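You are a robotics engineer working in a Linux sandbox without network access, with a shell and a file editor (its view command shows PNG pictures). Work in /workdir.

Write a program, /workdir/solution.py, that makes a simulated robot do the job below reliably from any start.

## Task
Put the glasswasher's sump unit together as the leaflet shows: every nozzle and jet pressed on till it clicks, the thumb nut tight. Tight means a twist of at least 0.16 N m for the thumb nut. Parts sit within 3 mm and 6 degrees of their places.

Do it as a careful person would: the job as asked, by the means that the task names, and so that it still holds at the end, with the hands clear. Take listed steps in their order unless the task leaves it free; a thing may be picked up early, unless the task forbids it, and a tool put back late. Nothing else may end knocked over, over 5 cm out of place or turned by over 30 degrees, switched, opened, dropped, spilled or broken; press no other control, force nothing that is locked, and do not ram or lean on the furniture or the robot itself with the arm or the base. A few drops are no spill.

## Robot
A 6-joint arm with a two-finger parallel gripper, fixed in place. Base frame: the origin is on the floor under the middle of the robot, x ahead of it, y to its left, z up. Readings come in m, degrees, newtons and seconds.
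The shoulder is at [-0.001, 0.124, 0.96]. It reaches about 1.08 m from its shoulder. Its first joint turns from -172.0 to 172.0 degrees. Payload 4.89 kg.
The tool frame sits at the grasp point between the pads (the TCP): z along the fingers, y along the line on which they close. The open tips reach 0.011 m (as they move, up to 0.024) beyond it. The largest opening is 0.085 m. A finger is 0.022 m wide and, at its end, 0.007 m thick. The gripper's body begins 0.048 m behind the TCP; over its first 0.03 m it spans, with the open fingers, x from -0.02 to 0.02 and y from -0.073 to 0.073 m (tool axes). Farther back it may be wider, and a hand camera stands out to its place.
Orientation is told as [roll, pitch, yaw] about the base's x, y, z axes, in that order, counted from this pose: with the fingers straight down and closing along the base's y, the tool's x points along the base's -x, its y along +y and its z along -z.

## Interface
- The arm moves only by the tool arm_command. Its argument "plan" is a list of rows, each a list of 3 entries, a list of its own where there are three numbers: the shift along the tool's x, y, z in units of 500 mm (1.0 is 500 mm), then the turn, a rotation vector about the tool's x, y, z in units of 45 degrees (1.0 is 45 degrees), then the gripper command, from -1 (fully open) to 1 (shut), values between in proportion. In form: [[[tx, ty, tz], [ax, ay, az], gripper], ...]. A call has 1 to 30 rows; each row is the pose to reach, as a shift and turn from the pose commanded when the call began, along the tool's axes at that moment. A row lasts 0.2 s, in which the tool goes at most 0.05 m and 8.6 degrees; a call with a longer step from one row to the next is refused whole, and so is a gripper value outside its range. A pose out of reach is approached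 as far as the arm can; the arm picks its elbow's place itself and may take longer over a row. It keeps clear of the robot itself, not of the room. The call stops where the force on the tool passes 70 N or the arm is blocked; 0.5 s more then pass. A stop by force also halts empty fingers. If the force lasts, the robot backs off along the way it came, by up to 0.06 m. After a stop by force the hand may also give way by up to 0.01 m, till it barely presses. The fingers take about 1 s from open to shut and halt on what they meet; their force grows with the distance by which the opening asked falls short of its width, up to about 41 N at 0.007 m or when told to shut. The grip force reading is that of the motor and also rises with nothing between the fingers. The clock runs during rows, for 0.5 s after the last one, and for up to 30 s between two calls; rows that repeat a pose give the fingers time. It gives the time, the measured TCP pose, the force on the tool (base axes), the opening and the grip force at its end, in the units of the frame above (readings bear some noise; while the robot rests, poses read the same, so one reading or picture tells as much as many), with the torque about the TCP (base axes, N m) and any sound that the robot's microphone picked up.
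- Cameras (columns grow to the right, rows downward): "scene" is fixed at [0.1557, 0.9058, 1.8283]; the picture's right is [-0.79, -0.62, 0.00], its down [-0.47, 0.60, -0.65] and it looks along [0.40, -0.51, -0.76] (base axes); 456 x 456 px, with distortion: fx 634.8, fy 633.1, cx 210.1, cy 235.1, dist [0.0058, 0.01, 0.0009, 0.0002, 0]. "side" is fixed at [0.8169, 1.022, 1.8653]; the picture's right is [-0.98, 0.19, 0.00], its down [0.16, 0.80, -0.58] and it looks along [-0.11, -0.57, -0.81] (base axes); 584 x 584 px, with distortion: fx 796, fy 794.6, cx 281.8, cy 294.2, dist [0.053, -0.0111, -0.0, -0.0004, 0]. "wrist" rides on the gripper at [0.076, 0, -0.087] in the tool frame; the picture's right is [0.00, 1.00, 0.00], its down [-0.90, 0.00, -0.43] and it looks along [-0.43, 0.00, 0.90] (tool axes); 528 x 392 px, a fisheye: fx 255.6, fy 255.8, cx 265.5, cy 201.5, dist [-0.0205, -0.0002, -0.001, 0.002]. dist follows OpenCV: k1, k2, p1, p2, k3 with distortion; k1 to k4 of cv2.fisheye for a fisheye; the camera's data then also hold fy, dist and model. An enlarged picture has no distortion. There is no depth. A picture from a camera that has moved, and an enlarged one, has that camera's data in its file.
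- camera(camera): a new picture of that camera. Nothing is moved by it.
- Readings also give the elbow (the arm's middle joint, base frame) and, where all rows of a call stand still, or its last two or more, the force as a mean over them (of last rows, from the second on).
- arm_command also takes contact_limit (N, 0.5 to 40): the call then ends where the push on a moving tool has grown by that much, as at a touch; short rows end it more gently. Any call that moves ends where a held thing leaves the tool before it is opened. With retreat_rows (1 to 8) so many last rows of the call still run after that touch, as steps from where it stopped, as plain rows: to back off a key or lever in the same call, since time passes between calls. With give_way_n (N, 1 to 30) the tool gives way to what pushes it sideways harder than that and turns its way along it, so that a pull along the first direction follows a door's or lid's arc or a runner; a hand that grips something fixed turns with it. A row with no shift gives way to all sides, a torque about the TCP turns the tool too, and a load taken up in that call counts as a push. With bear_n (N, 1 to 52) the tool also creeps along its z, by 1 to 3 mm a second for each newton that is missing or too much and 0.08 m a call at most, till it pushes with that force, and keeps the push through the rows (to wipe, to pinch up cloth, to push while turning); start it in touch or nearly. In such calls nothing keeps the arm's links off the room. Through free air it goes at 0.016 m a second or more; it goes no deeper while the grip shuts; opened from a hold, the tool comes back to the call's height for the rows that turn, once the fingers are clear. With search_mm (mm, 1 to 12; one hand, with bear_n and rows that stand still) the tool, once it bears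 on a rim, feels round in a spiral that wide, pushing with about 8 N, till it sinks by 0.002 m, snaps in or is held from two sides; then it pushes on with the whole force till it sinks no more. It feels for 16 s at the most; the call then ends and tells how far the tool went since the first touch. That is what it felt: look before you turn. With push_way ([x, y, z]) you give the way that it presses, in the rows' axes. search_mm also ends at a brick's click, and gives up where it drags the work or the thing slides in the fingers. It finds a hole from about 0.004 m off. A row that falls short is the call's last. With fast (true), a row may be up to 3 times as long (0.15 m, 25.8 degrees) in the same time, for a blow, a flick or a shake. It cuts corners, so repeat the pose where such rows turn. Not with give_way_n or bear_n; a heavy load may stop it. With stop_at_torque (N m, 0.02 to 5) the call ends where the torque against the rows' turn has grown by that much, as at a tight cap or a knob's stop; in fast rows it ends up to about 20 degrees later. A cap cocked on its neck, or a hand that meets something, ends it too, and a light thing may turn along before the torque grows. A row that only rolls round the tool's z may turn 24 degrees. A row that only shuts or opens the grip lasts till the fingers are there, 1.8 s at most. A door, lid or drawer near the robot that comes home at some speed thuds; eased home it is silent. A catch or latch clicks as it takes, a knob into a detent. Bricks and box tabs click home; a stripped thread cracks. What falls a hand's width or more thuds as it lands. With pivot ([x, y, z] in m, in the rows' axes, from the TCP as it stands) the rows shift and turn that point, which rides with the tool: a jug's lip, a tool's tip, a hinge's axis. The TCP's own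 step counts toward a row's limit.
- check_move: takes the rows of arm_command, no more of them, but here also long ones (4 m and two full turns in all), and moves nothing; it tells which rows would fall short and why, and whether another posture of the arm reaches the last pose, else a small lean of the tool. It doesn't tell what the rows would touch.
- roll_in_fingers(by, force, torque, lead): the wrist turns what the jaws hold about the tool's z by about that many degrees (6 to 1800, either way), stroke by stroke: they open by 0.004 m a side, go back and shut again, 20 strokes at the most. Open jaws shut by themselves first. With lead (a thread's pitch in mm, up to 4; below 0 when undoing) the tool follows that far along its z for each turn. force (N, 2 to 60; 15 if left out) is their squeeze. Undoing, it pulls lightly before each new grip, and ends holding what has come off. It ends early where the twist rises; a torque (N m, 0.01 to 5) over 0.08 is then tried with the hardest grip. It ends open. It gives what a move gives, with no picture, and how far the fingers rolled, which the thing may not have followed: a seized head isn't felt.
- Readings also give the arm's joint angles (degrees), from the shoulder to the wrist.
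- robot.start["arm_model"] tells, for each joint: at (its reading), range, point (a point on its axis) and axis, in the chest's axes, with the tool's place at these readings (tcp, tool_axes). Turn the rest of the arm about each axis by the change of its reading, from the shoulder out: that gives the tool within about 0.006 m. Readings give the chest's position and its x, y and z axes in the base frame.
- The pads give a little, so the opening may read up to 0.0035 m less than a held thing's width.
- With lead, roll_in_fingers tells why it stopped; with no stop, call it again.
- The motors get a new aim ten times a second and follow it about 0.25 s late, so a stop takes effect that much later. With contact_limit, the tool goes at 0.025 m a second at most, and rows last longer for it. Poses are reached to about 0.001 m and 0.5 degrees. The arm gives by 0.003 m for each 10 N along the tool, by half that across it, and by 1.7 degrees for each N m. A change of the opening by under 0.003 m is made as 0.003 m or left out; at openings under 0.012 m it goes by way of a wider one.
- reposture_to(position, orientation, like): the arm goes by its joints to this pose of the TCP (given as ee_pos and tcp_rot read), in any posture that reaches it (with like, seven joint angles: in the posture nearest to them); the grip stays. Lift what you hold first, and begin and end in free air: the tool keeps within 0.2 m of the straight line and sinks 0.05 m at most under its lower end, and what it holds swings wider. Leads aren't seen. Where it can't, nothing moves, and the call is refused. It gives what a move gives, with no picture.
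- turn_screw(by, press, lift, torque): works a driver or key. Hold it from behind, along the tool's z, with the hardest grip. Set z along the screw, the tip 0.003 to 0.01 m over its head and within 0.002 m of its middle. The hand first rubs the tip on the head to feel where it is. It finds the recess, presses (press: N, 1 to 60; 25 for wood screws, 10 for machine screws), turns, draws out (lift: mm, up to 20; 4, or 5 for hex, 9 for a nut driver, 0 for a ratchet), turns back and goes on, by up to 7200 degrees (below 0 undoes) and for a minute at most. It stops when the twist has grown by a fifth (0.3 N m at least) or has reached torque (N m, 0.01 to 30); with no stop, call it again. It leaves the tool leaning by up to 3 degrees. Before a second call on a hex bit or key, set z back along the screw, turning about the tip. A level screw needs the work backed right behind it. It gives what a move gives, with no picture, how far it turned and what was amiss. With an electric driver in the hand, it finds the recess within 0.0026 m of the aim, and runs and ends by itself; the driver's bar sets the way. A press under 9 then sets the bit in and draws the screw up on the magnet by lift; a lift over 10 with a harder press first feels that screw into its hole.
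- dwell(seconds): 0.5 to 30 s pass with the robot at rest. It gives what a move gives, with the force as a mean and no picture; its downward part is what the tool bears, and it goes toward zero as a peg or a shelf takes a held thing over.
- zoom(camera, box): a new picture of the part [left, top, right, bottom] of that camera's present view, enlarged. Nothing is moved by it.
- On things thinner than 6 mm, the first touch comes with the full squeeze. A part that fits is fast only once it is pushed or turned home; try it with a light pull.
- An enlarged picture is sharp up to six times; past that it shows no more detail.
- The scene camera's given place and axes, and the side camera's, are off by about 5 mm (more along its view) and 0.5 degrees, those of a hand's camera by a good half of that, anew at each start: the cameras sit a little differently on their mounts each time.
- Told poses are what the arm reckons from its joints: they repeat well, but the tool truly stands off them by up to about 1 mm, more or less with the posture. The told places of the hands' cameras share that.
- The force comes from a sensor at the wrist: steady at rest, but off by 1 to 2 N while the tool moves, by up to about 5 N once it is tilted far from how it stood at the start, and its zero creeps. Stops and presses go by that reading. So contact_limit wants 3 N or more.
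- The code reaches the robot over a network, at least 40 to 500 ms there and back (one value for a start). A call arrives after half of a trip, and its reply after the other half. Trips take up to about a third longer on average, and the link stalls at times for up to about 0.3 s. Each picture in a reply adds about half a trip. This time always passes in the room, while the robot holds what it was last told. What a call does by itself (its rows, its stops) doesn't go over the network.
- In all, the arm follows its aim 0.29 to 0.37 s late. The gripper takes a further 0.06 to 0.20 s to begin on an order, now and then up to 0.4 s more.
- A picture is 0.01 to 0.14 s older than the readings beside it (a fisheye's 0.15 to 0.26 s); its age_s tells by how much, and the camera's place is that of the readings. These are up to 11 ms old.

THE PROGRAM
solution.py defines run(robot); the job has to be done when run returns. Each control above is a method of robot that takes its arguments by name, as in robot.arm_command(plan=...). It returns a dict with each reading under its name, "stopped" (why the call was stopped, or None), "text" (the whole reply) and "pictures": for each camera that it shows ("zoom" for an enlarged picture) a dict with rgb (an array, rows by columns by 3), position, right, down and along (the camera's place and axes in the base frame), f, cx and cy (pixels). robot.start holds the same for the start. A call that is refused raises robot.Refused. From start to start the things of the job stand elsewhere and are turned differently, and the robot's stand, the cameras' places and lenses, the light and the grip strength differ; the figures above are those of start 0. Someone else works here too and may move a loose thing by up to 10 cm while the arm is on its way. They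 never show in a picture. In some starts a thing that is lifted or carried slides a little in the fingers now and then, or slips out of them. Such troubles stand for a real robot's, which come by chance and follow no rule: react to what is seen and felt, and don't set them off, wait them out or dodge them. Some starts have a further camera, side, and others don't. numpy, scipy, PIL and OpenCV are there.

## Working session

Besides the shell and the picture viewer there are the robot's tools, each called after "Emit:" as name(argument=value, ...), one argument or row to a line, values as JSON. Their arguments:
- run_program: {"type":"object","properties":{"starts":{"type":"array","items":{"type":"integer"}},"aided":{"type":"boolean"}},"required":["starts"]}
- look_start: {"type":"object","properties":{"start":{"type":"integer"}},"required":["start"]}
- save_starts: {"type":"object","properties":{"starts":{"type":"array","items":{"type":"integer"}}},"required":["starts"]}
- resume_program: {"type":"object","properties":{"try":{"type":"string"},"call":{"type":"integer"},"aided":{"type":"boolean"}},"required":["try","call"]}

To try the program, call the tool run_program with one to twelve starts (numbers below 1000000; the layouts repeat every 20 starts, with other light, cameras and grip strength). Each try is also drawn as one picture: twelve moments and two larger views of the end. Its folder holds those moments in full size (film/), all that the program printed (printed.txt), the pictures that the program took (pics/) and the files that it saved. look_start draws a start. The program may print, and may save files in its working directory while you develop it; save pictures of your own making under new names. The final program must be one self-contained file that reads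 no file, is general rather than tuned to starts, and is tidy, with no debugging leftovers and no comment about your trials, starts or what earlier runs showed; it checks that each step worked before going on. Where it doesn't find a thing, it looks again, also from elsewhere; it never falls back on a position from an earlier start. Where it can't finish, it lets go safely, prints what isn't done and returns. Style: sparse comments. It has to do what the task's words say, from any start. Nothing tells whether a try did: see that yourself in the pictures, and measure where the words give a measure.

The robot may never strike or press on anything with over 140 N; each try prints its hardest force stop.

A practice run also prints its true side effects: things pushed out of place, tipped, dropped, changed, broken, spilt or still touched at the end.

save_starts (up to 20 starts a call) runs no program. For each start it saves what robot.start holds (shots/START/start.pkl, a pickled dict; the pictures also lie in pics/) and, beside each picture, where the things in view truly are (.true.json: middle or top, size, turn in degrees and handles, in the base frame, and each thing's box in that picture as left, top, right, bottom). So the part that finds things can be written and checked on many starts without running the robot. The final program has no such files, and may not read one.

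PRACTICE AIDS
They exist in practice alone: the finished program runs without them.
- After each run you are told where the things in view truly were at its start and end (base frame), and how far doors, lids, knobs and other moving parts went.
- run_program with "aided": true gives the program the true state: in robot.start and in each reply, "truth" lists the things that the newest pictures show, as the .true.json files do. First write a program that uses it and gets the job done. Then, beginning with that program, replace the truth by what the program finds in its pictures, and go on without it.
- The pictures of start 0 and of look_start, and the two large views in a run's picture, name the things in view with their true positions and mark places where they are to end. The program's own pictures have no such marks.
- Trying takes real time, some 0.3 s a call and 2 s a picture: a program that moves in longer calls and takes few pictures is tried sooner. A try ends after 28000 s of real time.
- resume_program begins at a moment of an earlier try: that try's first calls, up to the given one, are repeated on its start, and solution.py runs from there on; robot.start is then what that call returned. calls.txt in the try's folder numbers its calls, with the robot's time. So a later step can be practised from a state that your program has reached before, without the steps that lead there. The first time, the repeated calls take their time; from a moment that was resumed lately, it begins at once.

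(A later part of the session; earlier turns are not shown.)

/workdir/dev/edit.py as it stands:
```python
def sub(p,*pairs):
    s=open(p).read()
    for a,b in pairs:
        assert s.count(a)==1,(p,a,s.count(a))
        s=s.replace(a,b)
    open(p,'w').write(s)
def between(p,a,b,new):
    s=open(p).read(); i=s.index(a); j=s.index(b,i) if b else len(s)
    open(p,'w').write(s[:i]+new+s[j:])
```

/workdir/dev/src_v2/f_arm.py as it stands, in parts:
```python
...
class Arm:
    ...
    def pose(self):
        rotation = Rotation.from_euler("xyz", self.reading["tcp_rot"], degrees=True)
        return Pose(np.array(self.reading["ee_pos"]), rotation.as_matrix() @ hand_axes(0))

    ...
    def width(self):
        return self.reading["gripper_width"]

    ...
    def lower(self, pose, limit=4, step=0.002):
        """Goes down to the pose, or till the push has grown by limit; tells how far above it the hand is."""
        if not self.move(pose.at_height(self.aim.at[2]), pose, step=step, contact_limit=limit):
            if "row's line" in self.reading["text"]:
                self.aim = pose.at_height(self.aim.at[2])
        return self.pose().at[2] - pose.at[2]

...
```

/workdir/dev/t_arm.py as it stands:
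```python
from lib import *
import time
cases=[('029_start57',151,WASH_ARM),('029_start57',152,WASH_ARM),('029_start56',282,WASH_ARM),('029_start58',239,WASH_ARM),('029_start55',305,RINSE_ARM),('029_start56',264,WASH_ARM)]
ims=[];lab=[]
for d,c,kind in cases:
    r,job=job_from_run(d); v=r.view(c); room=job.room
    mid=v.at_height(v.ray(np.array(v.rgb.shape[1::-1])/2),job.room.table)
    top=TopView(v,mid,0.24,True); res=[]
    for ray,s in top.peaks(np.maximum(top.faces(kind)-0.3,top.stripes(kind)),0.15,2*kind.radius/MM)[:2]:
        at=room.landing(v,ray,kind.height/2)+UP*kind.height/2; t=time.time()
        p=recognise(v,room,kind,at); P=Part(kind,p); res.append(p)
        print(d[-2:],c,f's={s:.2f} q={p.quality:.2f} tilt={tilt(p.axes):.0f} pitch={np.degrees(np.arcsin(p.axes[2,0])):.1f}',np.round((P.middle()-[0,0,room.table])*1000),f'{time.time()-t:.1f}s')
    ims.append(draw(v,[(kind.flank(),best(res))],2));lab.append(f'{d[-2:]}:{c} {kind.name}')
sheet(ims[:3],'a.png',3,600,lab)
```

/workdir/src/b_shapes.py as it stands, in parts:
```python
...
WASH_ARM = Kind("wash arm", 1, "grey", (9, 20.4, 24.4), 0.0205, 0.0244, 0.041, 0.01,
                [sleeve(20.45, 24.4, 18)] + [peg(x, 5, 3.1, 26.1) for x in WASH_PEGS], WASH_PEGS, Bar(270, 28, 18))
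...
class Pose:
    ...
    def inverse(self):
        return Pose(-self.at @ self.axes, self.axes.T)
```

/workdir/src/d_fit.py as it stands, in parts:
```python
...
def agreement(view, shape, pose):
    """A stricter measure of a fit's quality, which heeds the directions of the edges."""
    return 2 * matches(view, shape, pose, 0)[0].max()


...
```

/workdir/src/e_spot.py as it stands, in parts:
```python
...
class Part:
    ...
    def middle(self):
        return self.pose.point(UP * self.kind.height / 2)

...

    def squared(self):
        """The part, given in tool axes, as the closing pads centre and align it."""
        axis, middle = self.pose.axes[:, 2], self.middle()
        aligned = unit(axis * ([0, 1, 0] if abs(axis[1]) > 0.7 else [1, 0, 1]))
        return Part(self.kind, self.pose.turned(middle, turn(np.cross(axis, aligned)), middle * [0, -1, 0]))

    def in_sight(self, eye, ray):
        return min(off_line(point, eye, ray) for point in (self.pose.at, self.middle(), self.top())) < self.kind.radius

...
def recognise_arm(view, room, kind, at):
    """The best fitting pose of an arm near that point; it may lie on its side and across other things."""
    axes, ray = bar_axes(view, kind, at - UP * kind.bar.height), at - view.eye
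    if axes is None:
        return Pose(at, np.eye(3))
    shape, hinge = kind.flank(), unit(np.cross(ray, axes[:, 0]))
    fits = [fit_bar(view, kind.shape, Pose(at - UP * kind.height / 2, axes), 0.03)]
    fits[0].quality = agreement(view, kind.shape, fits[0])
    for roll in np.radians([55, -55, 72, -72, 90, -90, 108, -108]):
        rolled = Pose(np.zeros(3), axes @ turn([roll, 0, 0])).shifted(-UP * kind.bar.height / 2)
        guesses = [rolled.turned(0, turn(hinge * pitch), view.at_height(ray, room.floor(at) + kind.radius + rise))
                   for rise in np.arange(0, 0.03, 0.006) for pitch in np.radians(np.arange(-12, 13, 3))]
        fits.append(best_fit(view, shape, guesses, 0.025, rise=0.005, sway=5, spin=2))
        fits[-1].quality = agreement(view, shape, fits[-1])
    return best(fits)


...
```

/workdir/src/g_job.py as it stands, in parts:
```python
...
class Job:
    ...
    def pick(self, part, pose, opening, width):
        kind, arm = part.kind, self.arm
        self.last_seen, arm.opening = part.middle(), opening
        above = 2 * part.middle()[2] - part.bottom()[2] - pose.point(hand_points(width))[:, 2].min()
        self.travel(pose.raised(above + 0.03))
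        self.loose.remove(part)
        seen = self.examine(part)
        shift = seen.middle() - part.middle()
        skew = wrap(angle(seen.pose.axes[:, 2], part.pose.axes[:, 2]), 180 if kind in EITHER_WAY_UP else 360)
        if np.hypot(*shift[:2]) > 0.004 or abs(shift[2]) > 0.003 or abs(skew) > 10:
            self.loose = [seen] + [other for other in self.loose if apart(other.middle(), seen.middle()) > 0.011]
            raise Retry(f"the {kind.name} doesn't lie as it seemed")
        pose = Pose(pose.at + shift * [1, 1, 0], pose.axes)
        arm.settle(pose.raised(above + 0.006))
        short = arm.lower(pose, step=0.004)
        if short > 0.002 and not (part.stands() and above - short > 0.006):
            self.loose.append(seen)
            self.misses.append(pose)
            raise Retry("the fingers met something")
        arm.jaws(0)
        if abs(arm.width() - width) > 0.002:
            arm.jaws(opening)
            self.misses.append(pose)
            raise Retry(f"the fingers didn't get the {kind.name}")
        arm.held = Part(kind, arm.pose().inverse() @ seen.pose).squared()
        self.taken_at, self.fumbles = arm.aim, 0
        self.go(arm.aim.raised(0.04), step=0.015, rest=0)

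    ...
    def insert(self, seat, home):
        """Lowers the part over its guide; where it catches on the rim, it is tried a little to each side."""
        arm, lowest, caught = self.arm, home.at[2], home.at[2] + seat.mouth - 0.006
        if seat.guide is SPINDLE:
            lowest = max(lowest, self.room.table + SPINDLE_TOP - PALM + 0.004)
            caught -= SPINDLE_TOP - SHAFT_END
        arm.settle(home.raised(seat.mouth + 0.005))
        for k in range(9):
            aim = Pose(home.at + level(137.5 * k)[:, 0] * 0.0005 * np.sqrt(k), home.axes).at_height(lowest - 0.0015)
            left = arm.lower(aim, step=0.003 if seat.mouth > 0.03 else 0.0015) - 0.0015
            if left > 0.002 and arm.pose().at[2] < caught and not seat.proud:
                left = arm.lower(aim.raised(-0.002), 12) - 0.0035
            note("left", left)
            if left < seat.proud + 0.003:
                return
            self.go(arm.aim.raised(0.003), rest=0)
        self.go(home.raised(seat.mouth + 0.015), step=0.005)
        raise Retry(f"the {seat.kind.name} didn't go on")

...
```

```bash
cd /workdir/dev && python3 - <<'EOF'
from edit import *
p='/workdir/src/e_spot.py'
between(p,'    def squared(self','    def in_sight','')
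sub(p,("    fits[0].quality = agreement(view, kind.shape, fits[0])\n","    fits[0].quality = agreement(view, kind.shape, fits[0]) * (fits[0].at[2] > room.table - 0.005)\n"))
sub('/workdir/src/g_job.py',("        arm.held = Part(kind, arm.pose().inverse() @ seen.pose).squared()\n","        arm.held = Part(kind, arm.pose().inverse() @ seen.pose)\n        arm.held.pose.at[1] -= arm.held.middle()[1]\n"),
("        if abs(arm.width() - width) > 0.002:\n","        if not -0.002 < arm.width() - width < (0.006 if kind.pegs else 0.002):\n"),
("arm.lower(aim, step=0.003 if seat.mouth > 0.03 else 0.0015)","arm.lower(aim, 4 if seat.proud else 4 + k / 2, 0.003 if seat.mouth > 0.03 else 0.0015)"))
between('t_arm.py','cases=','ims=',"cases=[('030_start57',186,WASH_ARM),('030_start57',187,WASH_ARM),('029_start57',152,WASH_ARM),('029_start56',282,WASH_ARM)]\n")
sub('t_arm.py',("[:2]:","[:1]:"),("ims[:3],'a.png',3,600","ims,'a.png',4,470"))
EOF
python3 t_arm.py
```

```text
57 186 s=0.92 q=0.36 tilt=90 pitch=-3.4 [673. 213.  52.] 6.6s
57 187 s=0.92 q=0.37 tilt=90 pitch=-10.7 [656. 223.  52.] 6.6s
57 152 s=0.97 q=0.52 tilt=93 pitch=14.3 [662. 228.  26.] 6.6s
56 282 s=0.95 q=0.55 tilt=86 pitch=8.2 [677. 486.  36.] 5.2s
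```

View /workdir/dev/a.png

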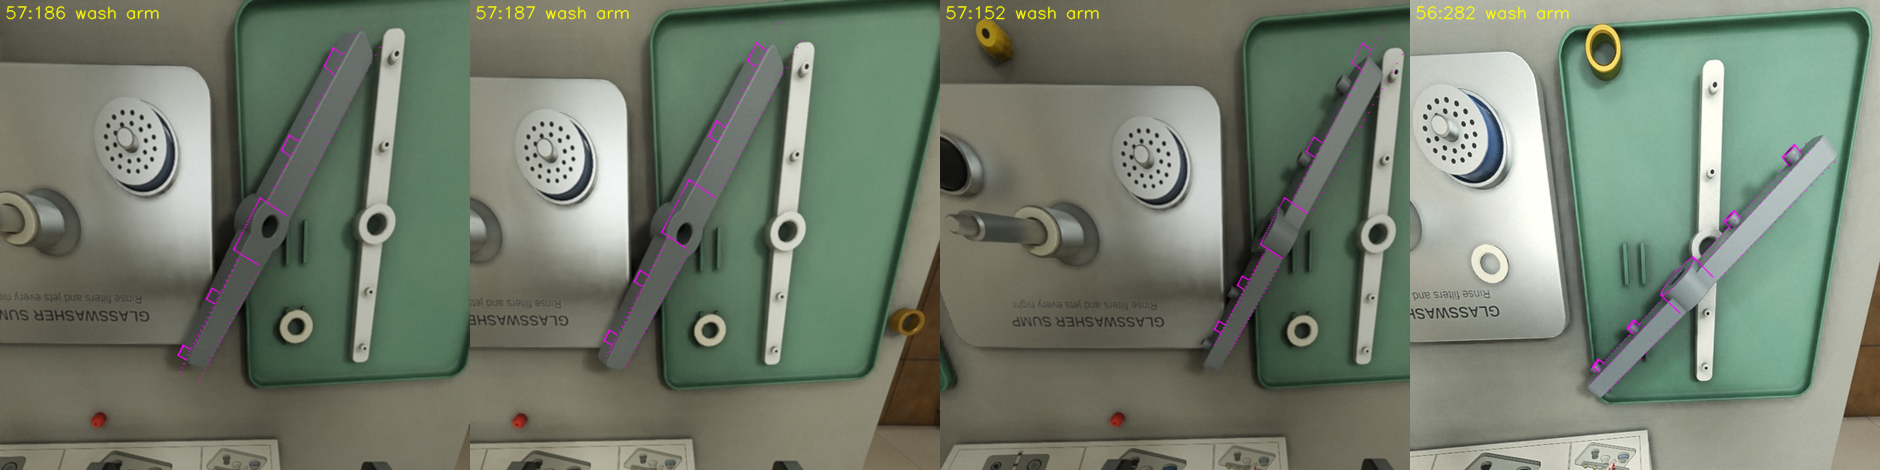

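```bash
cd /workdir && wc -l src/*.py && cat src/a_base.py src/b_shapes.py
```

```text
   69 src/a_base.py
  211 src/b_shapes.py
   69 src/c_view.py
  167 src/d_fit.py
  140 src/e_room.py
  190 src/e_spot.py
  160 src/f_arm.py
  751 src/g_job.py
 1757 total
"""Assembles the glasswasher's sump unit in the order of its leaflet."""
from contextlib import suppress
from copy import copy
from dataclasses import dataclass
from functools import cached_property

import cv2
import numpy as np
from scipy import ndimage
from scipy.optimize import least_squares
from scipy.spatial.transform import Rotation

MM = 1e-3
UP = np.array([0.0, 0.0, 1.0])


class Failed(Exception):
    """A step that can't be finished."""


class Retry(Exception):
    """A step that has to begin again with a new look."""


class Slipped(Retry):
    """The held part is gone."""


def unit(v):
    return v / np.maximum(np.linalg.norm(v, axis=-1, keepdims=True), 1e-12)


def turn(vector):
    return Rotation.from_rotvec(vector).as_matrix()


def level(yaw):
    return turn(UP * np.radians(yaw))


def heading(v):
    return np.degrees(np.arctan2(v[1], v[0]))


def wrap(angle, period=360):
    return (angle + period / 2) % period - period / 2


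def off_line(point, origin, way):
    return float(np.linalg.norm(np.cross(point - origin, unit(way))))


def apart(a, b):
    return float(np.hypot(a[0] - b[0], a[1] - b[1]))


def angle(a, b):
    return float(np.degrees(np.arccos(np.clip(unit(a) @ unit(b), -1, 1))))


def tilt(axes):
    return angle(axes[:, 2], UP)


def hand_axes(yaw, lean=0.0):
    """Fingers down, camera behind them as seen along yaw; lean tips the wrist to the camera's side."""
    return level(yaw) @ turn([0, -np.radians(lean), 0]) @ np.diag([-1.0, 1.0, -1.0])


class Lathe:
    """A solid of revolution: its outline as (radius, height) in mm, about an upright axis at (x, y)."""

    def __init__(self, profile, x=0.0, y=0.0, lowest=0.0):
        self.profile = np.array(profile, float) * MM
        self.origin = np.array([x, y, 0.0]) * MM
        self.lowest = lowest * MM
        cells = np.round(self.profile * 1e4).astype(np.int32)
        body = np.zeros(cells.max(0)[::-1] + 3, np.uint8)
        cv2.fillPoly(body, [cells + [0, 1]], 1)
        self.body = cv2.erode(body, np.ones((3, 3)))

    def moved(self, offset):
        other = copy(self)
        other.origin = self.origin + offset
        return other

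    def edges(self, eye):
        """Points and tangents of the rims and flanks that are visible from eye."""
        eye = eye - self.origin
        points, tangents = [], []
        for r, z in self.profile:
            if r > 0:
                a = np.linspace(0, 2 * np.pi, int(np.clip(r / MM * 6, 24, 56)), endpoint=False)
                points.append(np.c_[r * np.cos(a), r * np.sin(a), z + 0 * a])
                tangents.append(np.c_[-np.sin(a), np.cos(a), 0 * a])
        for (r0, z0), (r1, z1) in zip(self.profile, self.profile[1:]):
            if z0 - z1 > 3.5 * MM:
                cosine = (r0 + (r1 - r0) * (eye[2] - z0) / (z1 - z0)) / max(np.hypot(*eye[:2]), 1e-9)
                for side in (-1, 1) if abs(cosine) < 0.8 else ():
                    a = np.arctan2(eye[1], eye[0]) + side * np.arccos(cosine)
                    ends = np.outer([r0, r1], [np.cos(a), np.sin(a), 0]) + np.outer([z0, z1], UP)
                    line = np.linspace(*ends, int((z0 - z1) / MM) + 2)[1:-1]
                    points.append(line)
                    tangents.append(np.tile(unit(ends[1] - ends[0]), (len(line), 1)))
        points, tangents = np.vstack(points), np.vstack(tangents)
        way = points[:, None] + unit(eye - points)[:, None] * np.geomspace(0.5 * MM, 0.1, 48)[:, None]
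        rows = np.clip(way[..., 2] * 1e4 + 1.5, 0, self.body.shape[0] - 1).astype(int)
        columns = np.clip(np.hypot(way[..., 0], way[..., 1]) * 1e4 + 0.5, 0, self.body.shape[1] - 1).astype(int)
        visible = ~self.body[rows, columns].any(1) & (points[:, 2] >= self.lowest)
        return points[visible] + self.origin, tangents[visible]


class Bar:
    """An arm's bar, a box along x, by its length, width and height in mm."""

    def __init__(self, *size):
        self.length, self.width, self.height = np.array(size) * MM

    def edges(self, eye):
        """Points and tangents of the long edges that are visible from eye, without the stretch at the hub."""
        middle = UP * self.height / 2
        corners = np.array([(0, y * self.width, z * self.height) for y in (-0.5, 0.5) for z in (-0.5, 0.5)])
        corners = corners[((eye - middle - corners) * corners > 0).any(1)] + middle
        along = np.outer([-1, 1], np.linspace(0.026, self.length / 2 - 0.006, 24)).reshape(-1, 1) * [1, 0, 0]
        points = (corners[:, None] + along).reshape(-1, 3)
        return points, np.tile([1.0, 0, 0], (len(points), 1))


def sleeve(radius, height, lowest=0.0):
    return Lathe([(8.5, 1.2), (8.5, height - 1.25), (9.75, height), (radius - 0.65, height),
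                  (radius, height - 0.65), (radius, 0.65)], lowest=lowest)


def drum(x, radius, bottom, top):
    return Lathe([(0, top), (radius, top), (radius, bottom), (0, bottom)], x, lowest=bottom + 0.5)


def peg(x, radius, hole, top):
    return Lathe([(0, top), (hole, top), (radius, top - 1.25), (radius, top - 8), (0, top - 8)], x, lowest=top - 2)


def socket(hole, bore, seat):
    return Lathe([(0, 22), (hole, 22), (bore, 22), (bore, 33.7), (bore + 2, 35.8), (bore + 4.1, 35.6),
                  (bore + 4.5, 18), (0, 18)], *seat[:2] / MM, lowest=20)


PLATE_HALF = (0.105, 0.14)
PLATE_TOP, SOCKET_FLOOR, SOCKET_RIM, SHOULDER, SHAFT_END, SPINDLE_TOP = 0.022, 0.022, 0.036, 0.076, 0.146, 0.158
FILTER_SEAT, PIPE_SEAT = np.array([-0.05, 0.085, 0.0]), np.array([-0.05, -0.085, 0.0])
FILTER_SOCKET, PIPE_SOCKET = [socket(20.3, 25.6, FILTER_SEAT)], [socket(11.4, 16.6, PIPE_SEAT)]
SPINDLE = [Lathe([(0, 157.6), (3.6, 157.6), (5, 155.8), (5, 146), (6.5, 146), (8, 144.4), (8, 76), (0, 76)],
                 lowest=122)]
PLATE = FILTER_SOCKET + PIPE_SOCKET + SPINDLE
WASH_PEGS, RINSE_PEGS = (-115, -60, 60, 115), (-108, -55, 55, 108)
TRAY_FLOOR, TRAY_RIM, RAIL_HEIGHT = 0.006, 0.015, 0.008
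LEAFLET_HALF, LEAFLET_SLOPE = (0.15, 0.21), 52


@dataclass(frozen=True, eq=False)
class Kind:
    """A kind of part. Its colour shows on face, a ring given by two radii and a height in mm.
    The fingers take it where it is width wide, with their tips hold_at above its foot."""
    name: str
    count: int
    colour: str
    face: tuple
    radius: float
    height: float
    width: float
    hold_at: float
    shape: list
    pegs: tuple = ()
    bar: Bar = None

    def span(self):
        """The radius of the ball that holds the part."""
        return self.bar.length / 2 if self.pegs else np.hypot(self.radius, self.height / 2)

    def flank(self):
        """An arm's shape as it shows from the side."""
        deck = self.bar.height / MM
        pegs = [drum(x, self.shape[1].profile[:, 0].max() / MM, deck, deck + 8) for x in self.pegs]
        return [drum(0, self.radius / MM, 0, self.height / MM), *pegs, self.bar]


PIPE = Kind("overflow pipe", 1, "pitch", (0, 12.5, 50), 0.016, 0.05, 0.032, 0.022,
            [Lathe([(12.5, 0), (12.5, 48.8), (14.8, 50), (16, 47.8), (16, 2)], lowest=1)])
FILTER = Kind("fine filter", 1, "blue", (21.7, 25, 36), 0.025, 0.036, 0.05, 0.018,
              [Lathe([(21.7, 0), (21.7, 34.6), (22.9, 36), (24.95, 35.3), (25, 1.5)], lowest=1)])
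STRAINER = Kind("scrap strainer", 1, "dotted", (6, 25, 26), 0.025, 0.04, 0.012, 0.028,
                [Lathe([(0, 40), (4.8, 40), (6, 38.8), (6, 26), (25, 26), (25, 24), (21, 24), (21, 1.5), (0, 0)])])
RING = Kind("bearing ring", 2, "white", (9, 16, 5), 0.016, 0.005, 0.032, -0.003, [sleeve(16, 5)])
WASH_ARM = Kind("wash arm", 1, "grey", (9, 20.4, 24.4), 0.0205, 0.0244, 0.041, 0.01,
                [sleeve(20.45, 24.4, 18)] + [peg(x, 5, 3.1, 26.1) for x in WASH_PEGS], WASH_PEGS, Bar(270, 28, 18))
NOZZLE = Kind("wash nozzle", 4, "yellow", (2.9, 9.3, 15), 0.01, 0.016, 0.0195, 0.002,
              [Lathe([(0, 16.2), (2.9, 16.2), (7, 16), (9.65, 12), (9.65, 0), (5.5, 0), (0, 0)])])
BUSH = Kind("spacer bush", 1, "brass", (9, 13, 16), 0.013, 0.016, 0.026, 0.003, [sleeve(12.95, 16)])
RINSE_ARM = Kind("rinse arm", 1, "white", (9, 15.5, 20), 0.0155, 0.02, 0.031, 0.004,
                 [sleeve(15.5, 20, 14)] + [peg(x, 3.5, 1.6, 22.1) for x in RINSE_PEGS], RINSE_PEGS, Bar(250, 16, 14))
NUT = Kind("thumb nut", 1, "black", (0, 16.4, 19), 0.017, 0.02, 0.033, 0.004,
           [Lathe([(0, 20), (14, 20), (16.6, 16.9), (16.6, 0), (5.5, 0), (0, 0)])])
JET = Kind("rinse jet", 4, "red", (1.4, 7, 15), 0.0075, 0.016, 0.0145, 0.002,
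           [Lathe([(0, 16.2), (1.4, 16.2), (4.5, 16), (7.2, 12), (7.2, 0), (4, 0), (0, 0)])])
KINDS = (PIPE, FILTER, STRAINER, RING, WASH_ARM, NOZZLE, BUSH, RINSE_ARM, NUT, JET)
EITHER_WAY_UP = (PIPE, FILTER, RING, BUSH)


@dataclass(frozen=True, eq=False)
class Seat:
    """Where a part goes, in the axes of its carrier (None for the plate).
    The guide is the socket, spindle or peg that takes it, and begins mouth above the seat.
    Till it is pressed or screwed home, the part stands proud of the seat.
    An arm tips on the spindle by sag degrees when one of its pegs is pushed."""
    kind: Kind
    carrier: Kind
    offset: np.ndarray
    mouth: float
    guide: list
    proud: float = 0.0
    yaw: float = 0.0
    sag: float = 0.0


def on_spindle(kind, height, **more):
    return Seat(kind, None, UP * height, SPINDLE_TOP - height, SPINDLE, **more)


def on_pegs(kind, arm, height, sag):
    return [Seat(kind, arm, np.array([arm.pegs[k] * MM, 0, height]), 0.008, [arm.shape[k + 1]], proud=0.008,
                 sag=sag * np.sign(arm.pegs[k])) for k in (1, 2, 0, 3)]


LEAFLET = [Seat(PIPE, None, PIPE_SEAT + UP * SOCKET_FLOOR, 0.014, PIPE_SOCKET),
           Seat(FILTER, None, FILTER_SEAT + UP * SOCKET_FLOOR, 0.014, FILTER_SOCKET),
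           Seat(STRAINER, FILTER, UP * 0.012, 0.024, FILTER.shape),
           on_spindle(RING, SHOULDER),
           on_spindle(WASH_ARM, 0.081, yaw=90),
           *on_pegs(NOZZLE, WASH_ARM, 0.018, 4.5),
           on_spindle(BUSH, 0.105),
           on_spindle(RINSE_ARM, 0.121),
           on_spindle(RING, 0.141),
           on_spindle(NUT, SHAFT_END, proud=0.008),
           *on_pegs(JET, RINSE_ARM, 0.014, 4.2)]
THREAD_PITCH, NUT_TORQUE, HARDEST_PRESS = 0.0015, 0.28, 52


@dataclass(eq=False)
class Pose:
    """The middle of a thing's foot, its axes as columns, and the share of its edges that a picture bore out."""
    at: np.ndarray
    axes: np.ndarray
    quality: float = 0.0

    def point(self, offset):
        return self.at + np.asarray(offset) @ self.axes.T

    def shifted(self, offset):
        return Pose(self.point(offset), self.axes, self.quality)

    def raised(self, by):
        return Pose(self.at + UP * by, self.axes, self.quality)

    def at_height(self, z):
        return self.raised(z - self.at[2])

    def turned(self, pivot, rotation, shift=0.0):
        return Pose(pivot + rotation @ (self.at - pivot) + shift, rotation @ self.axes, self.quality)

    def towards(self, other, share):
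        rotation = Rotation.from_matrix(other.axes @ self.axes.T).as_rotvec()
        return self.turned(self.at, turn(rotation * share), (other.at - self.at) * share)

    def swung(self, pivot, yaw):
        return self.turned(pivot, level(yaw))

    def __matmul__(self, other):
        return Pose(self.point(other.at), self.axes @ other.axes, other.quality)

    def inverse(self):
        return Pose(-self.at @ self.axes, self.axes.T)
```

```bash
cd /workdir && cat src/c_view.py src/d_fit.py
```

```text
class View:
    """A picture with its camera; mount corrects the told place and axes of the hand camera."""

    def __init__(self, picture, mount=np.zeros(6)):
        self.picture = picture
        self.rgb = np.ascontiguousarray(picture["rgb"])
        self.smooth = cv2.GaussianBlur(self.rgb.astype(np.float32), (0, 0), 1.0)
        self.focal = np.array([picture["f"], picture.get("fy", picture["f"])])
        self.middle = np.array([picture["cx"], picture["cy"]])
        self.told = Rotation.from_matrix([picture[k] for k in ("right", "down", "along")]).as_matrix()
        self.remount(mount)

    @cached_property
    def edges(self):
        field = edge_field(self.smooth)
        return cv2.GaussianBlur(field, (0, 0), 0.8) - 0.7 * cv2.GaussianBlur(field, (0, 0), 5)

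    def remount(self, mount):
        self.axes = turn(mount[3:]) @ self.told
        self.eye = np.asarray(self.picture["position"]) + mount[:3] @ self.told

    def project(self, points):
        v = (points - self.eye) @ self.axes.T
        k = self.picture.get("dist")
        if self.picture.get("model") == "fisheye":
            t = np.arctan2(np.linalg.norm(v[..., :2], axis=-1), v[..., 2])[..., None]
            xy = unit(v[..., :2]) * t * np.polyval([*k[::-1], 1], t * t)
        else:
            xy = v[..., :2] / np.maximum(v[..., 2:], 1e-3)
            if k is not None:
                xy = xy * np.polyval([k[1], k[0], 1], np.minimum((xy * xy).sum(-1, keepdims=True), 1))
        return self.middle + self.focal * xy

    def ray(self, pixel):
        return np.append((pixel - self.middle) / self.focal, 1) @ self.axes

    def at_height(self, ray, z):
        return self.eye + ray * (z - self.eye[2]) / ray[2]

    def shows(self, pixels, margin=2):
        return ((pixels >= margin) & (pixels < np.array(self.rgb.shape[1::-1]) - 1 - margin)).all(-1)

    def colours(self, points):
        return sample(self.smooth, self.project(points))


def sample(image, pixels):
    where = np.asarray(pixels, np.float32)
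    values = cv2.remap(image, where if where.ndim == 3 else where[None], None, cv2.INTER_LINEAR,
                       borderMode=cv2.BORDER_REPLICATE)
    return values if where.ndim == 3 else values[0]


def grid(centre, axes, half_x, half_y, step):
    x, y = np.meshgrid(np.arange(-half_x, half_x, step), np.arange(-half_y, half_y, step), indexing="ij")
    return centre + x[..., None] * axes[:, 0] + y[..., None] * axes[:, 1]


def hsv(rgb):
    """Hue in degrees, saturation from 0 to 1, and brightness."""
    rgb = np.asarray(rgb, np.float32)
    return np.moveaxis(cv2.cvtColor(rgb.reshape(-1, 1, 3), cv2.COLOR_RGB2HSV).reshape(rgb.shape), -1, 0)


def is_green(rgb):
    hue, saturation, value = hsv(rgb)
    return (hue > 95) & (hue < 175) & (saturation > 0.2) & (value > 25)


def outline(view, shape, pose, margin=2):
    """The shape's visible edges: their points in the room, their pixels and their normals in the picture."""
    parts = [lathe.edges((view.eye - pose.at) @ pose.axes) for lathe in shape]
    points = pose.point(np.vstack([p for p, _ in parts]))
    pixels = view.project(points)
    along = unit(view.project(points + 1e-5 * np.vstack([t for _, t in parts]) @ pose.axes.T) - pixels)
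    shown = view.shows(pixels, margin)
    return points[shown], pixels[shown], np.c_[along[:, 1], -along[:, 0]][shown]


def edge_field(image):
    """The direction of the edge at each pixel, as a doubled angle, weighted from 0 to 1 by its contrast."""
    image = np.log(image + 15)
    gx, gy = (cv2.Sobel(image, cv2.CV_32F, *order) / 8 for order in ((1, 0), (0, 1)))
    field = np.dstack([(gx * gx - gy * gy).sum(2), 2 * (gx * gy).sum(2)])
    size = np.sqrt(np.linalg.norm(field, axis=2, keepdims=True)) + 1e-6
    return field / (size * (size + 0.04))


def matches(view, shape, pose, search):
    """How well the outline matches the picture for each shift, in pixels, up to about search."""
    points, pixels, normals = outline(view, shape, pose)
    if len(points) < 20:
        return np.zeros((1, 1), np.float32), pose.at
    middle = points.mean(0)
    span = int(np.clip(search * view.focal[0] / ((middle - view.eye) @ view.axes[2]), 2, 160))
    field = np.pad(view.edges, ((span, span + 1), (span, span + 1), (0, 0)))
    score = np.zeros((2 * span + 1, 2 * span + 1), np.float32)
    for (u, v), (nx, ny) in zip(np.round(pixels).astype(int), normals):
        score += field[v:v + 2 * span + 1, u:u + 2 * span + 1] @ np.float32([nx * nx - ny * ny, 2 * nx * ny])
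    return score / len(points), middle


def agreement(view, shape, pose):
    """A stricter measure of a fit's quality, which heeds the directions of the edges."""
    return 2 * matches(view, shape, pose, 0)[0].max()


def slide(view, shape, pose, search):
    """The pose at the same height, within search, whose outline best matches the picture."""
    score, middle = matches(view, shape, pose, search)
    shift = np.array(np.unravel_index(score.argmax(), score.shape))[::-1] - len(score) // 2
    at = pose.at + view.at_height(view.ray(view.project(middle) + shift), middle[2]) - middle
    return Pose(at, pose.axes, score.max())


def nearest_edges(view, pixels, normals, reach):
    """How far along each normal the picture has an edge, and how clear it is, from 0 to 1."""
    steps = np.arange(-reach - 1, reach + 1.1, 0.5)
    line = pixels[:, None] + steps[:, None] * normals[:, None]
    sideways = (normals[:, ::-1] * [1, -1])[:, None]
    profile = np.mean([sample(view.smooth, line + s * sideways) for s in (-1.5, 0, 1.5)], 0)
    slope = np.linalg.norm(profile[:, 2:] - profile[:, :-2], axis=2)
    before, here, after, steps = slope[:, :-2], slope[:, 1:-1], slope[:, 2:], steps[2:-2]
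    peaks = here * (here >= before) * (here > after)
    nearest = np.arange(len(pixels)), np.argmax(np.sqrt(peaks) * np.exp(-0.5 * (steps / reach) ** 2), 1)
    fine = (before - after)[nearest] / np.minimum((before - 2 * here + after)[nearest], -1e-6)
    return steps[nearest[1]] + 0.25 * np.clip(fine, -1, 1), np.clip((peaks[nearest] - 1.5) / 3, 0, 1)


def fit(view, shape, pose, search=0.006, rise=0.0, sway=0.0, spin=0.0):
    """Refines a pose on a picture's edges; rise (m), sway and spin (degrees) say how unsure the rest of it is."""
    if search:
        pose = slide(view, shape, pose, search)
    doubt = np.maximum([0.01, 0.01, rise, *np.radians([sway, sway, spin])], 1e-7)
    moved = np.zeros(6)
    for reach in (5, 4, 3, 2, 2, 2):
        points, pixels, normals = outline(view, shape, pose, reach + 2)
        if len(points) < 20:
            return Pose(pose.at, pose.axes)
        offsets, clear = nearest_edges(view, pixels, normals, reach)
        pivot = pose.point(UP * ((points.mean(0) - pose.at) @ pose.axes[:, 2]))
        nudges = [*np.eye(3), *(np.cross(axis, points - pivot) for axis in np.eye(3))]
        slopes = np.stack([((view.project(points + 1e-6 * n) - pixels) * normals).sum(1) for n in nudges], 1) * 1e6
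        step = np.zeros(6)
        for _ in range(5):
            weights = 0.2 * clear / (1 + ((offsets - slopes @ step) / (0.3 * reach)) ** 2) ** 2
            step = np.linalg.solve(slopes.T * weights @ slopes + np.diag(doubt ** -2),
                                   slopes.T * weights @ offsets - moved / doubt ** 2)
        moved += step
        pose = pose.turned(pivot, turn(step[3:]), step[:3])
        pose.quality = np.mean(clear * (np.abs(offsets - slopes @ step) < 1.2))
    return pose


def best(poses):
    return max(poses, key=lambda pose: pose.quality)


def best_fit(view, shape, guesses, search, **doubts):
    """The best fit from several guesses."""
    rough = sorted((slide(view, shape, guess, search) for guess in guesses), key=lambda pose: -pose.quality)
    return best(fit(view, shape, pose, 0, **doubts) for pose in rough[:10])


def fit_bar(view, shape, pose, rise):
    """Fits an arm that may be tipped, turned, and up to rise higher or lower: first its hub, then its pegs."""
    tops = [lathe.origin + UP * lathe.profile[:, 1].max() for lathe in shape]
    pitch, yaw = np.radians(np.mgrid[-16:16:0.7, -12:12:0.3].reshape(2, -1))
    turns = turn(np.c_[0 * yaw, pitch, yaw] @ pose.axes.T)
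    found = []
    for _ in range(2):
        pose = best_fit(view, shape[:1], [pose.raised(z) for z in np.linspace(-rise, rise, 7)], 0.012 + rise / 2, sway=4)
        hub = pose.point(tops[0])
        shifts = np.arange(-rise, rise, 0.0007)[:, None] * (hub - view.eye) / (hub - view.eye)[2]
        score = 0
        for lathe, top in zip(shape[1:], pose.point(tops[1:])):
            peg_score, _ = matches(view, [lathe], pose, 0.04)
            pixels = view.project(hub + shifts[:, None] + turns @ (top - hub)) - view.project(top)
            score = score + sample(peg_score, pixels + len(peg_score) // 2)
        for k in np.argsort(-score.max(1))[:4]:
            found.append(fit(view, shape, pose.turned(hub, turns[score[k].argmax()], shifts[k]), 0, 0.003, 2, 2))
        pose = best(found)
    return pose


def dark_discs(view):
    """The middle and the radius, in pixels, of each dark round patch."""
    grey = view.smooth.max(2)
    dark = (grey < 0.38 * cv2.morphologyEx(grey, cv2.MORPH_CLOSE, np.ones((121, 121)))).astype(np.uint8)
    dark = cv2.morphologyEx(dark, cv2.MORPH_OPEN, cv2.getStructuringElement(cv2.MORPH_ELLIPSE, (11, 11)))
    for contour in cv2.findContours(dark, cv2.RETR_EXTERNAL, cv2.CHAIN_APPROX_NONE)[0]:
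        middle, radius = cv2.minEnclosingCircle(contour)
        if cv2.contourArea(contour) > 0.65 * np.pi * radius ** 2:
            yield np.array(middle), radius


def find_plate(view):
    """The plate, from the two drain holes whose distance gives its height."""
    plates = []
    discs = list(dark_discs(view))
    for large, large_radius in discs:
        for small, small_radius in discs:
            if 1.3 < large_radius / small_radius < 2.4 and 6 < apart(large, small) / large_radius < 11:
                a, b = (view.at_height(view.ray(pixel), view.eye[2] - 1) - view.eye for pixel in (large, small))
                axes = level(heading(a - b) - 90)
                hole = view.eye + a * apart(FILTER_SEAT, PIPE_SEAT) / apart(a, b)
                pose = fit(view, PLATE, Pose(hole - axes @ FILTER_SEAT - UP * SOCKET_FLOOR, axes), 0, 0.01, 0, 2)
                plates += [pose] * bool(pose.quality > 0.4)
    return best(plates) if plates else None


def solve_mount(views, plate):
    """The hand camera's error of place and axes, the plate, and the misfit, from views of the spindle."""
    mount, tip = np.zeros(6), plate.point(UP * SHAFT_END)
    for search in (0.01, 0.002):
        sights = []
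        for view in views:
            view.remount(mount)
            seen = fit(view, SPINDLE, Pose(tip - UP * SHAFT_END, plate.axes), search, rise=search / 5)
            if seen.quality > 0.35:
                sights.append((view, view.project(seen.point(UP * SHAFT_END))))
        if len(sights) < len(views) - 2:
            return mount, plate, np.inf

        def misfit(x):
            errors = [x[:3] / 0.003, x[3:6] / 0.006]
            for view, pixel in sights:
                view.remount(x[:6])
                errors.append(np.cross(unit(view.ray(pixel)), x[6:] - view.eye) / (0.15 * MM))
            return np.concatenate(errors)

        result = least_squares(misfit, np.r_[mount, tip], loss="soft_l1", f_scale=2, x_scale=MM)
        mount, tip = result.x[:6], result.x[6:]
    return mount, Pose(tip - UP * SHAFT_END, plate.axes), 0.15 * MM * np.sqrt(np.mean(result.fun[6:] ** 2))
```

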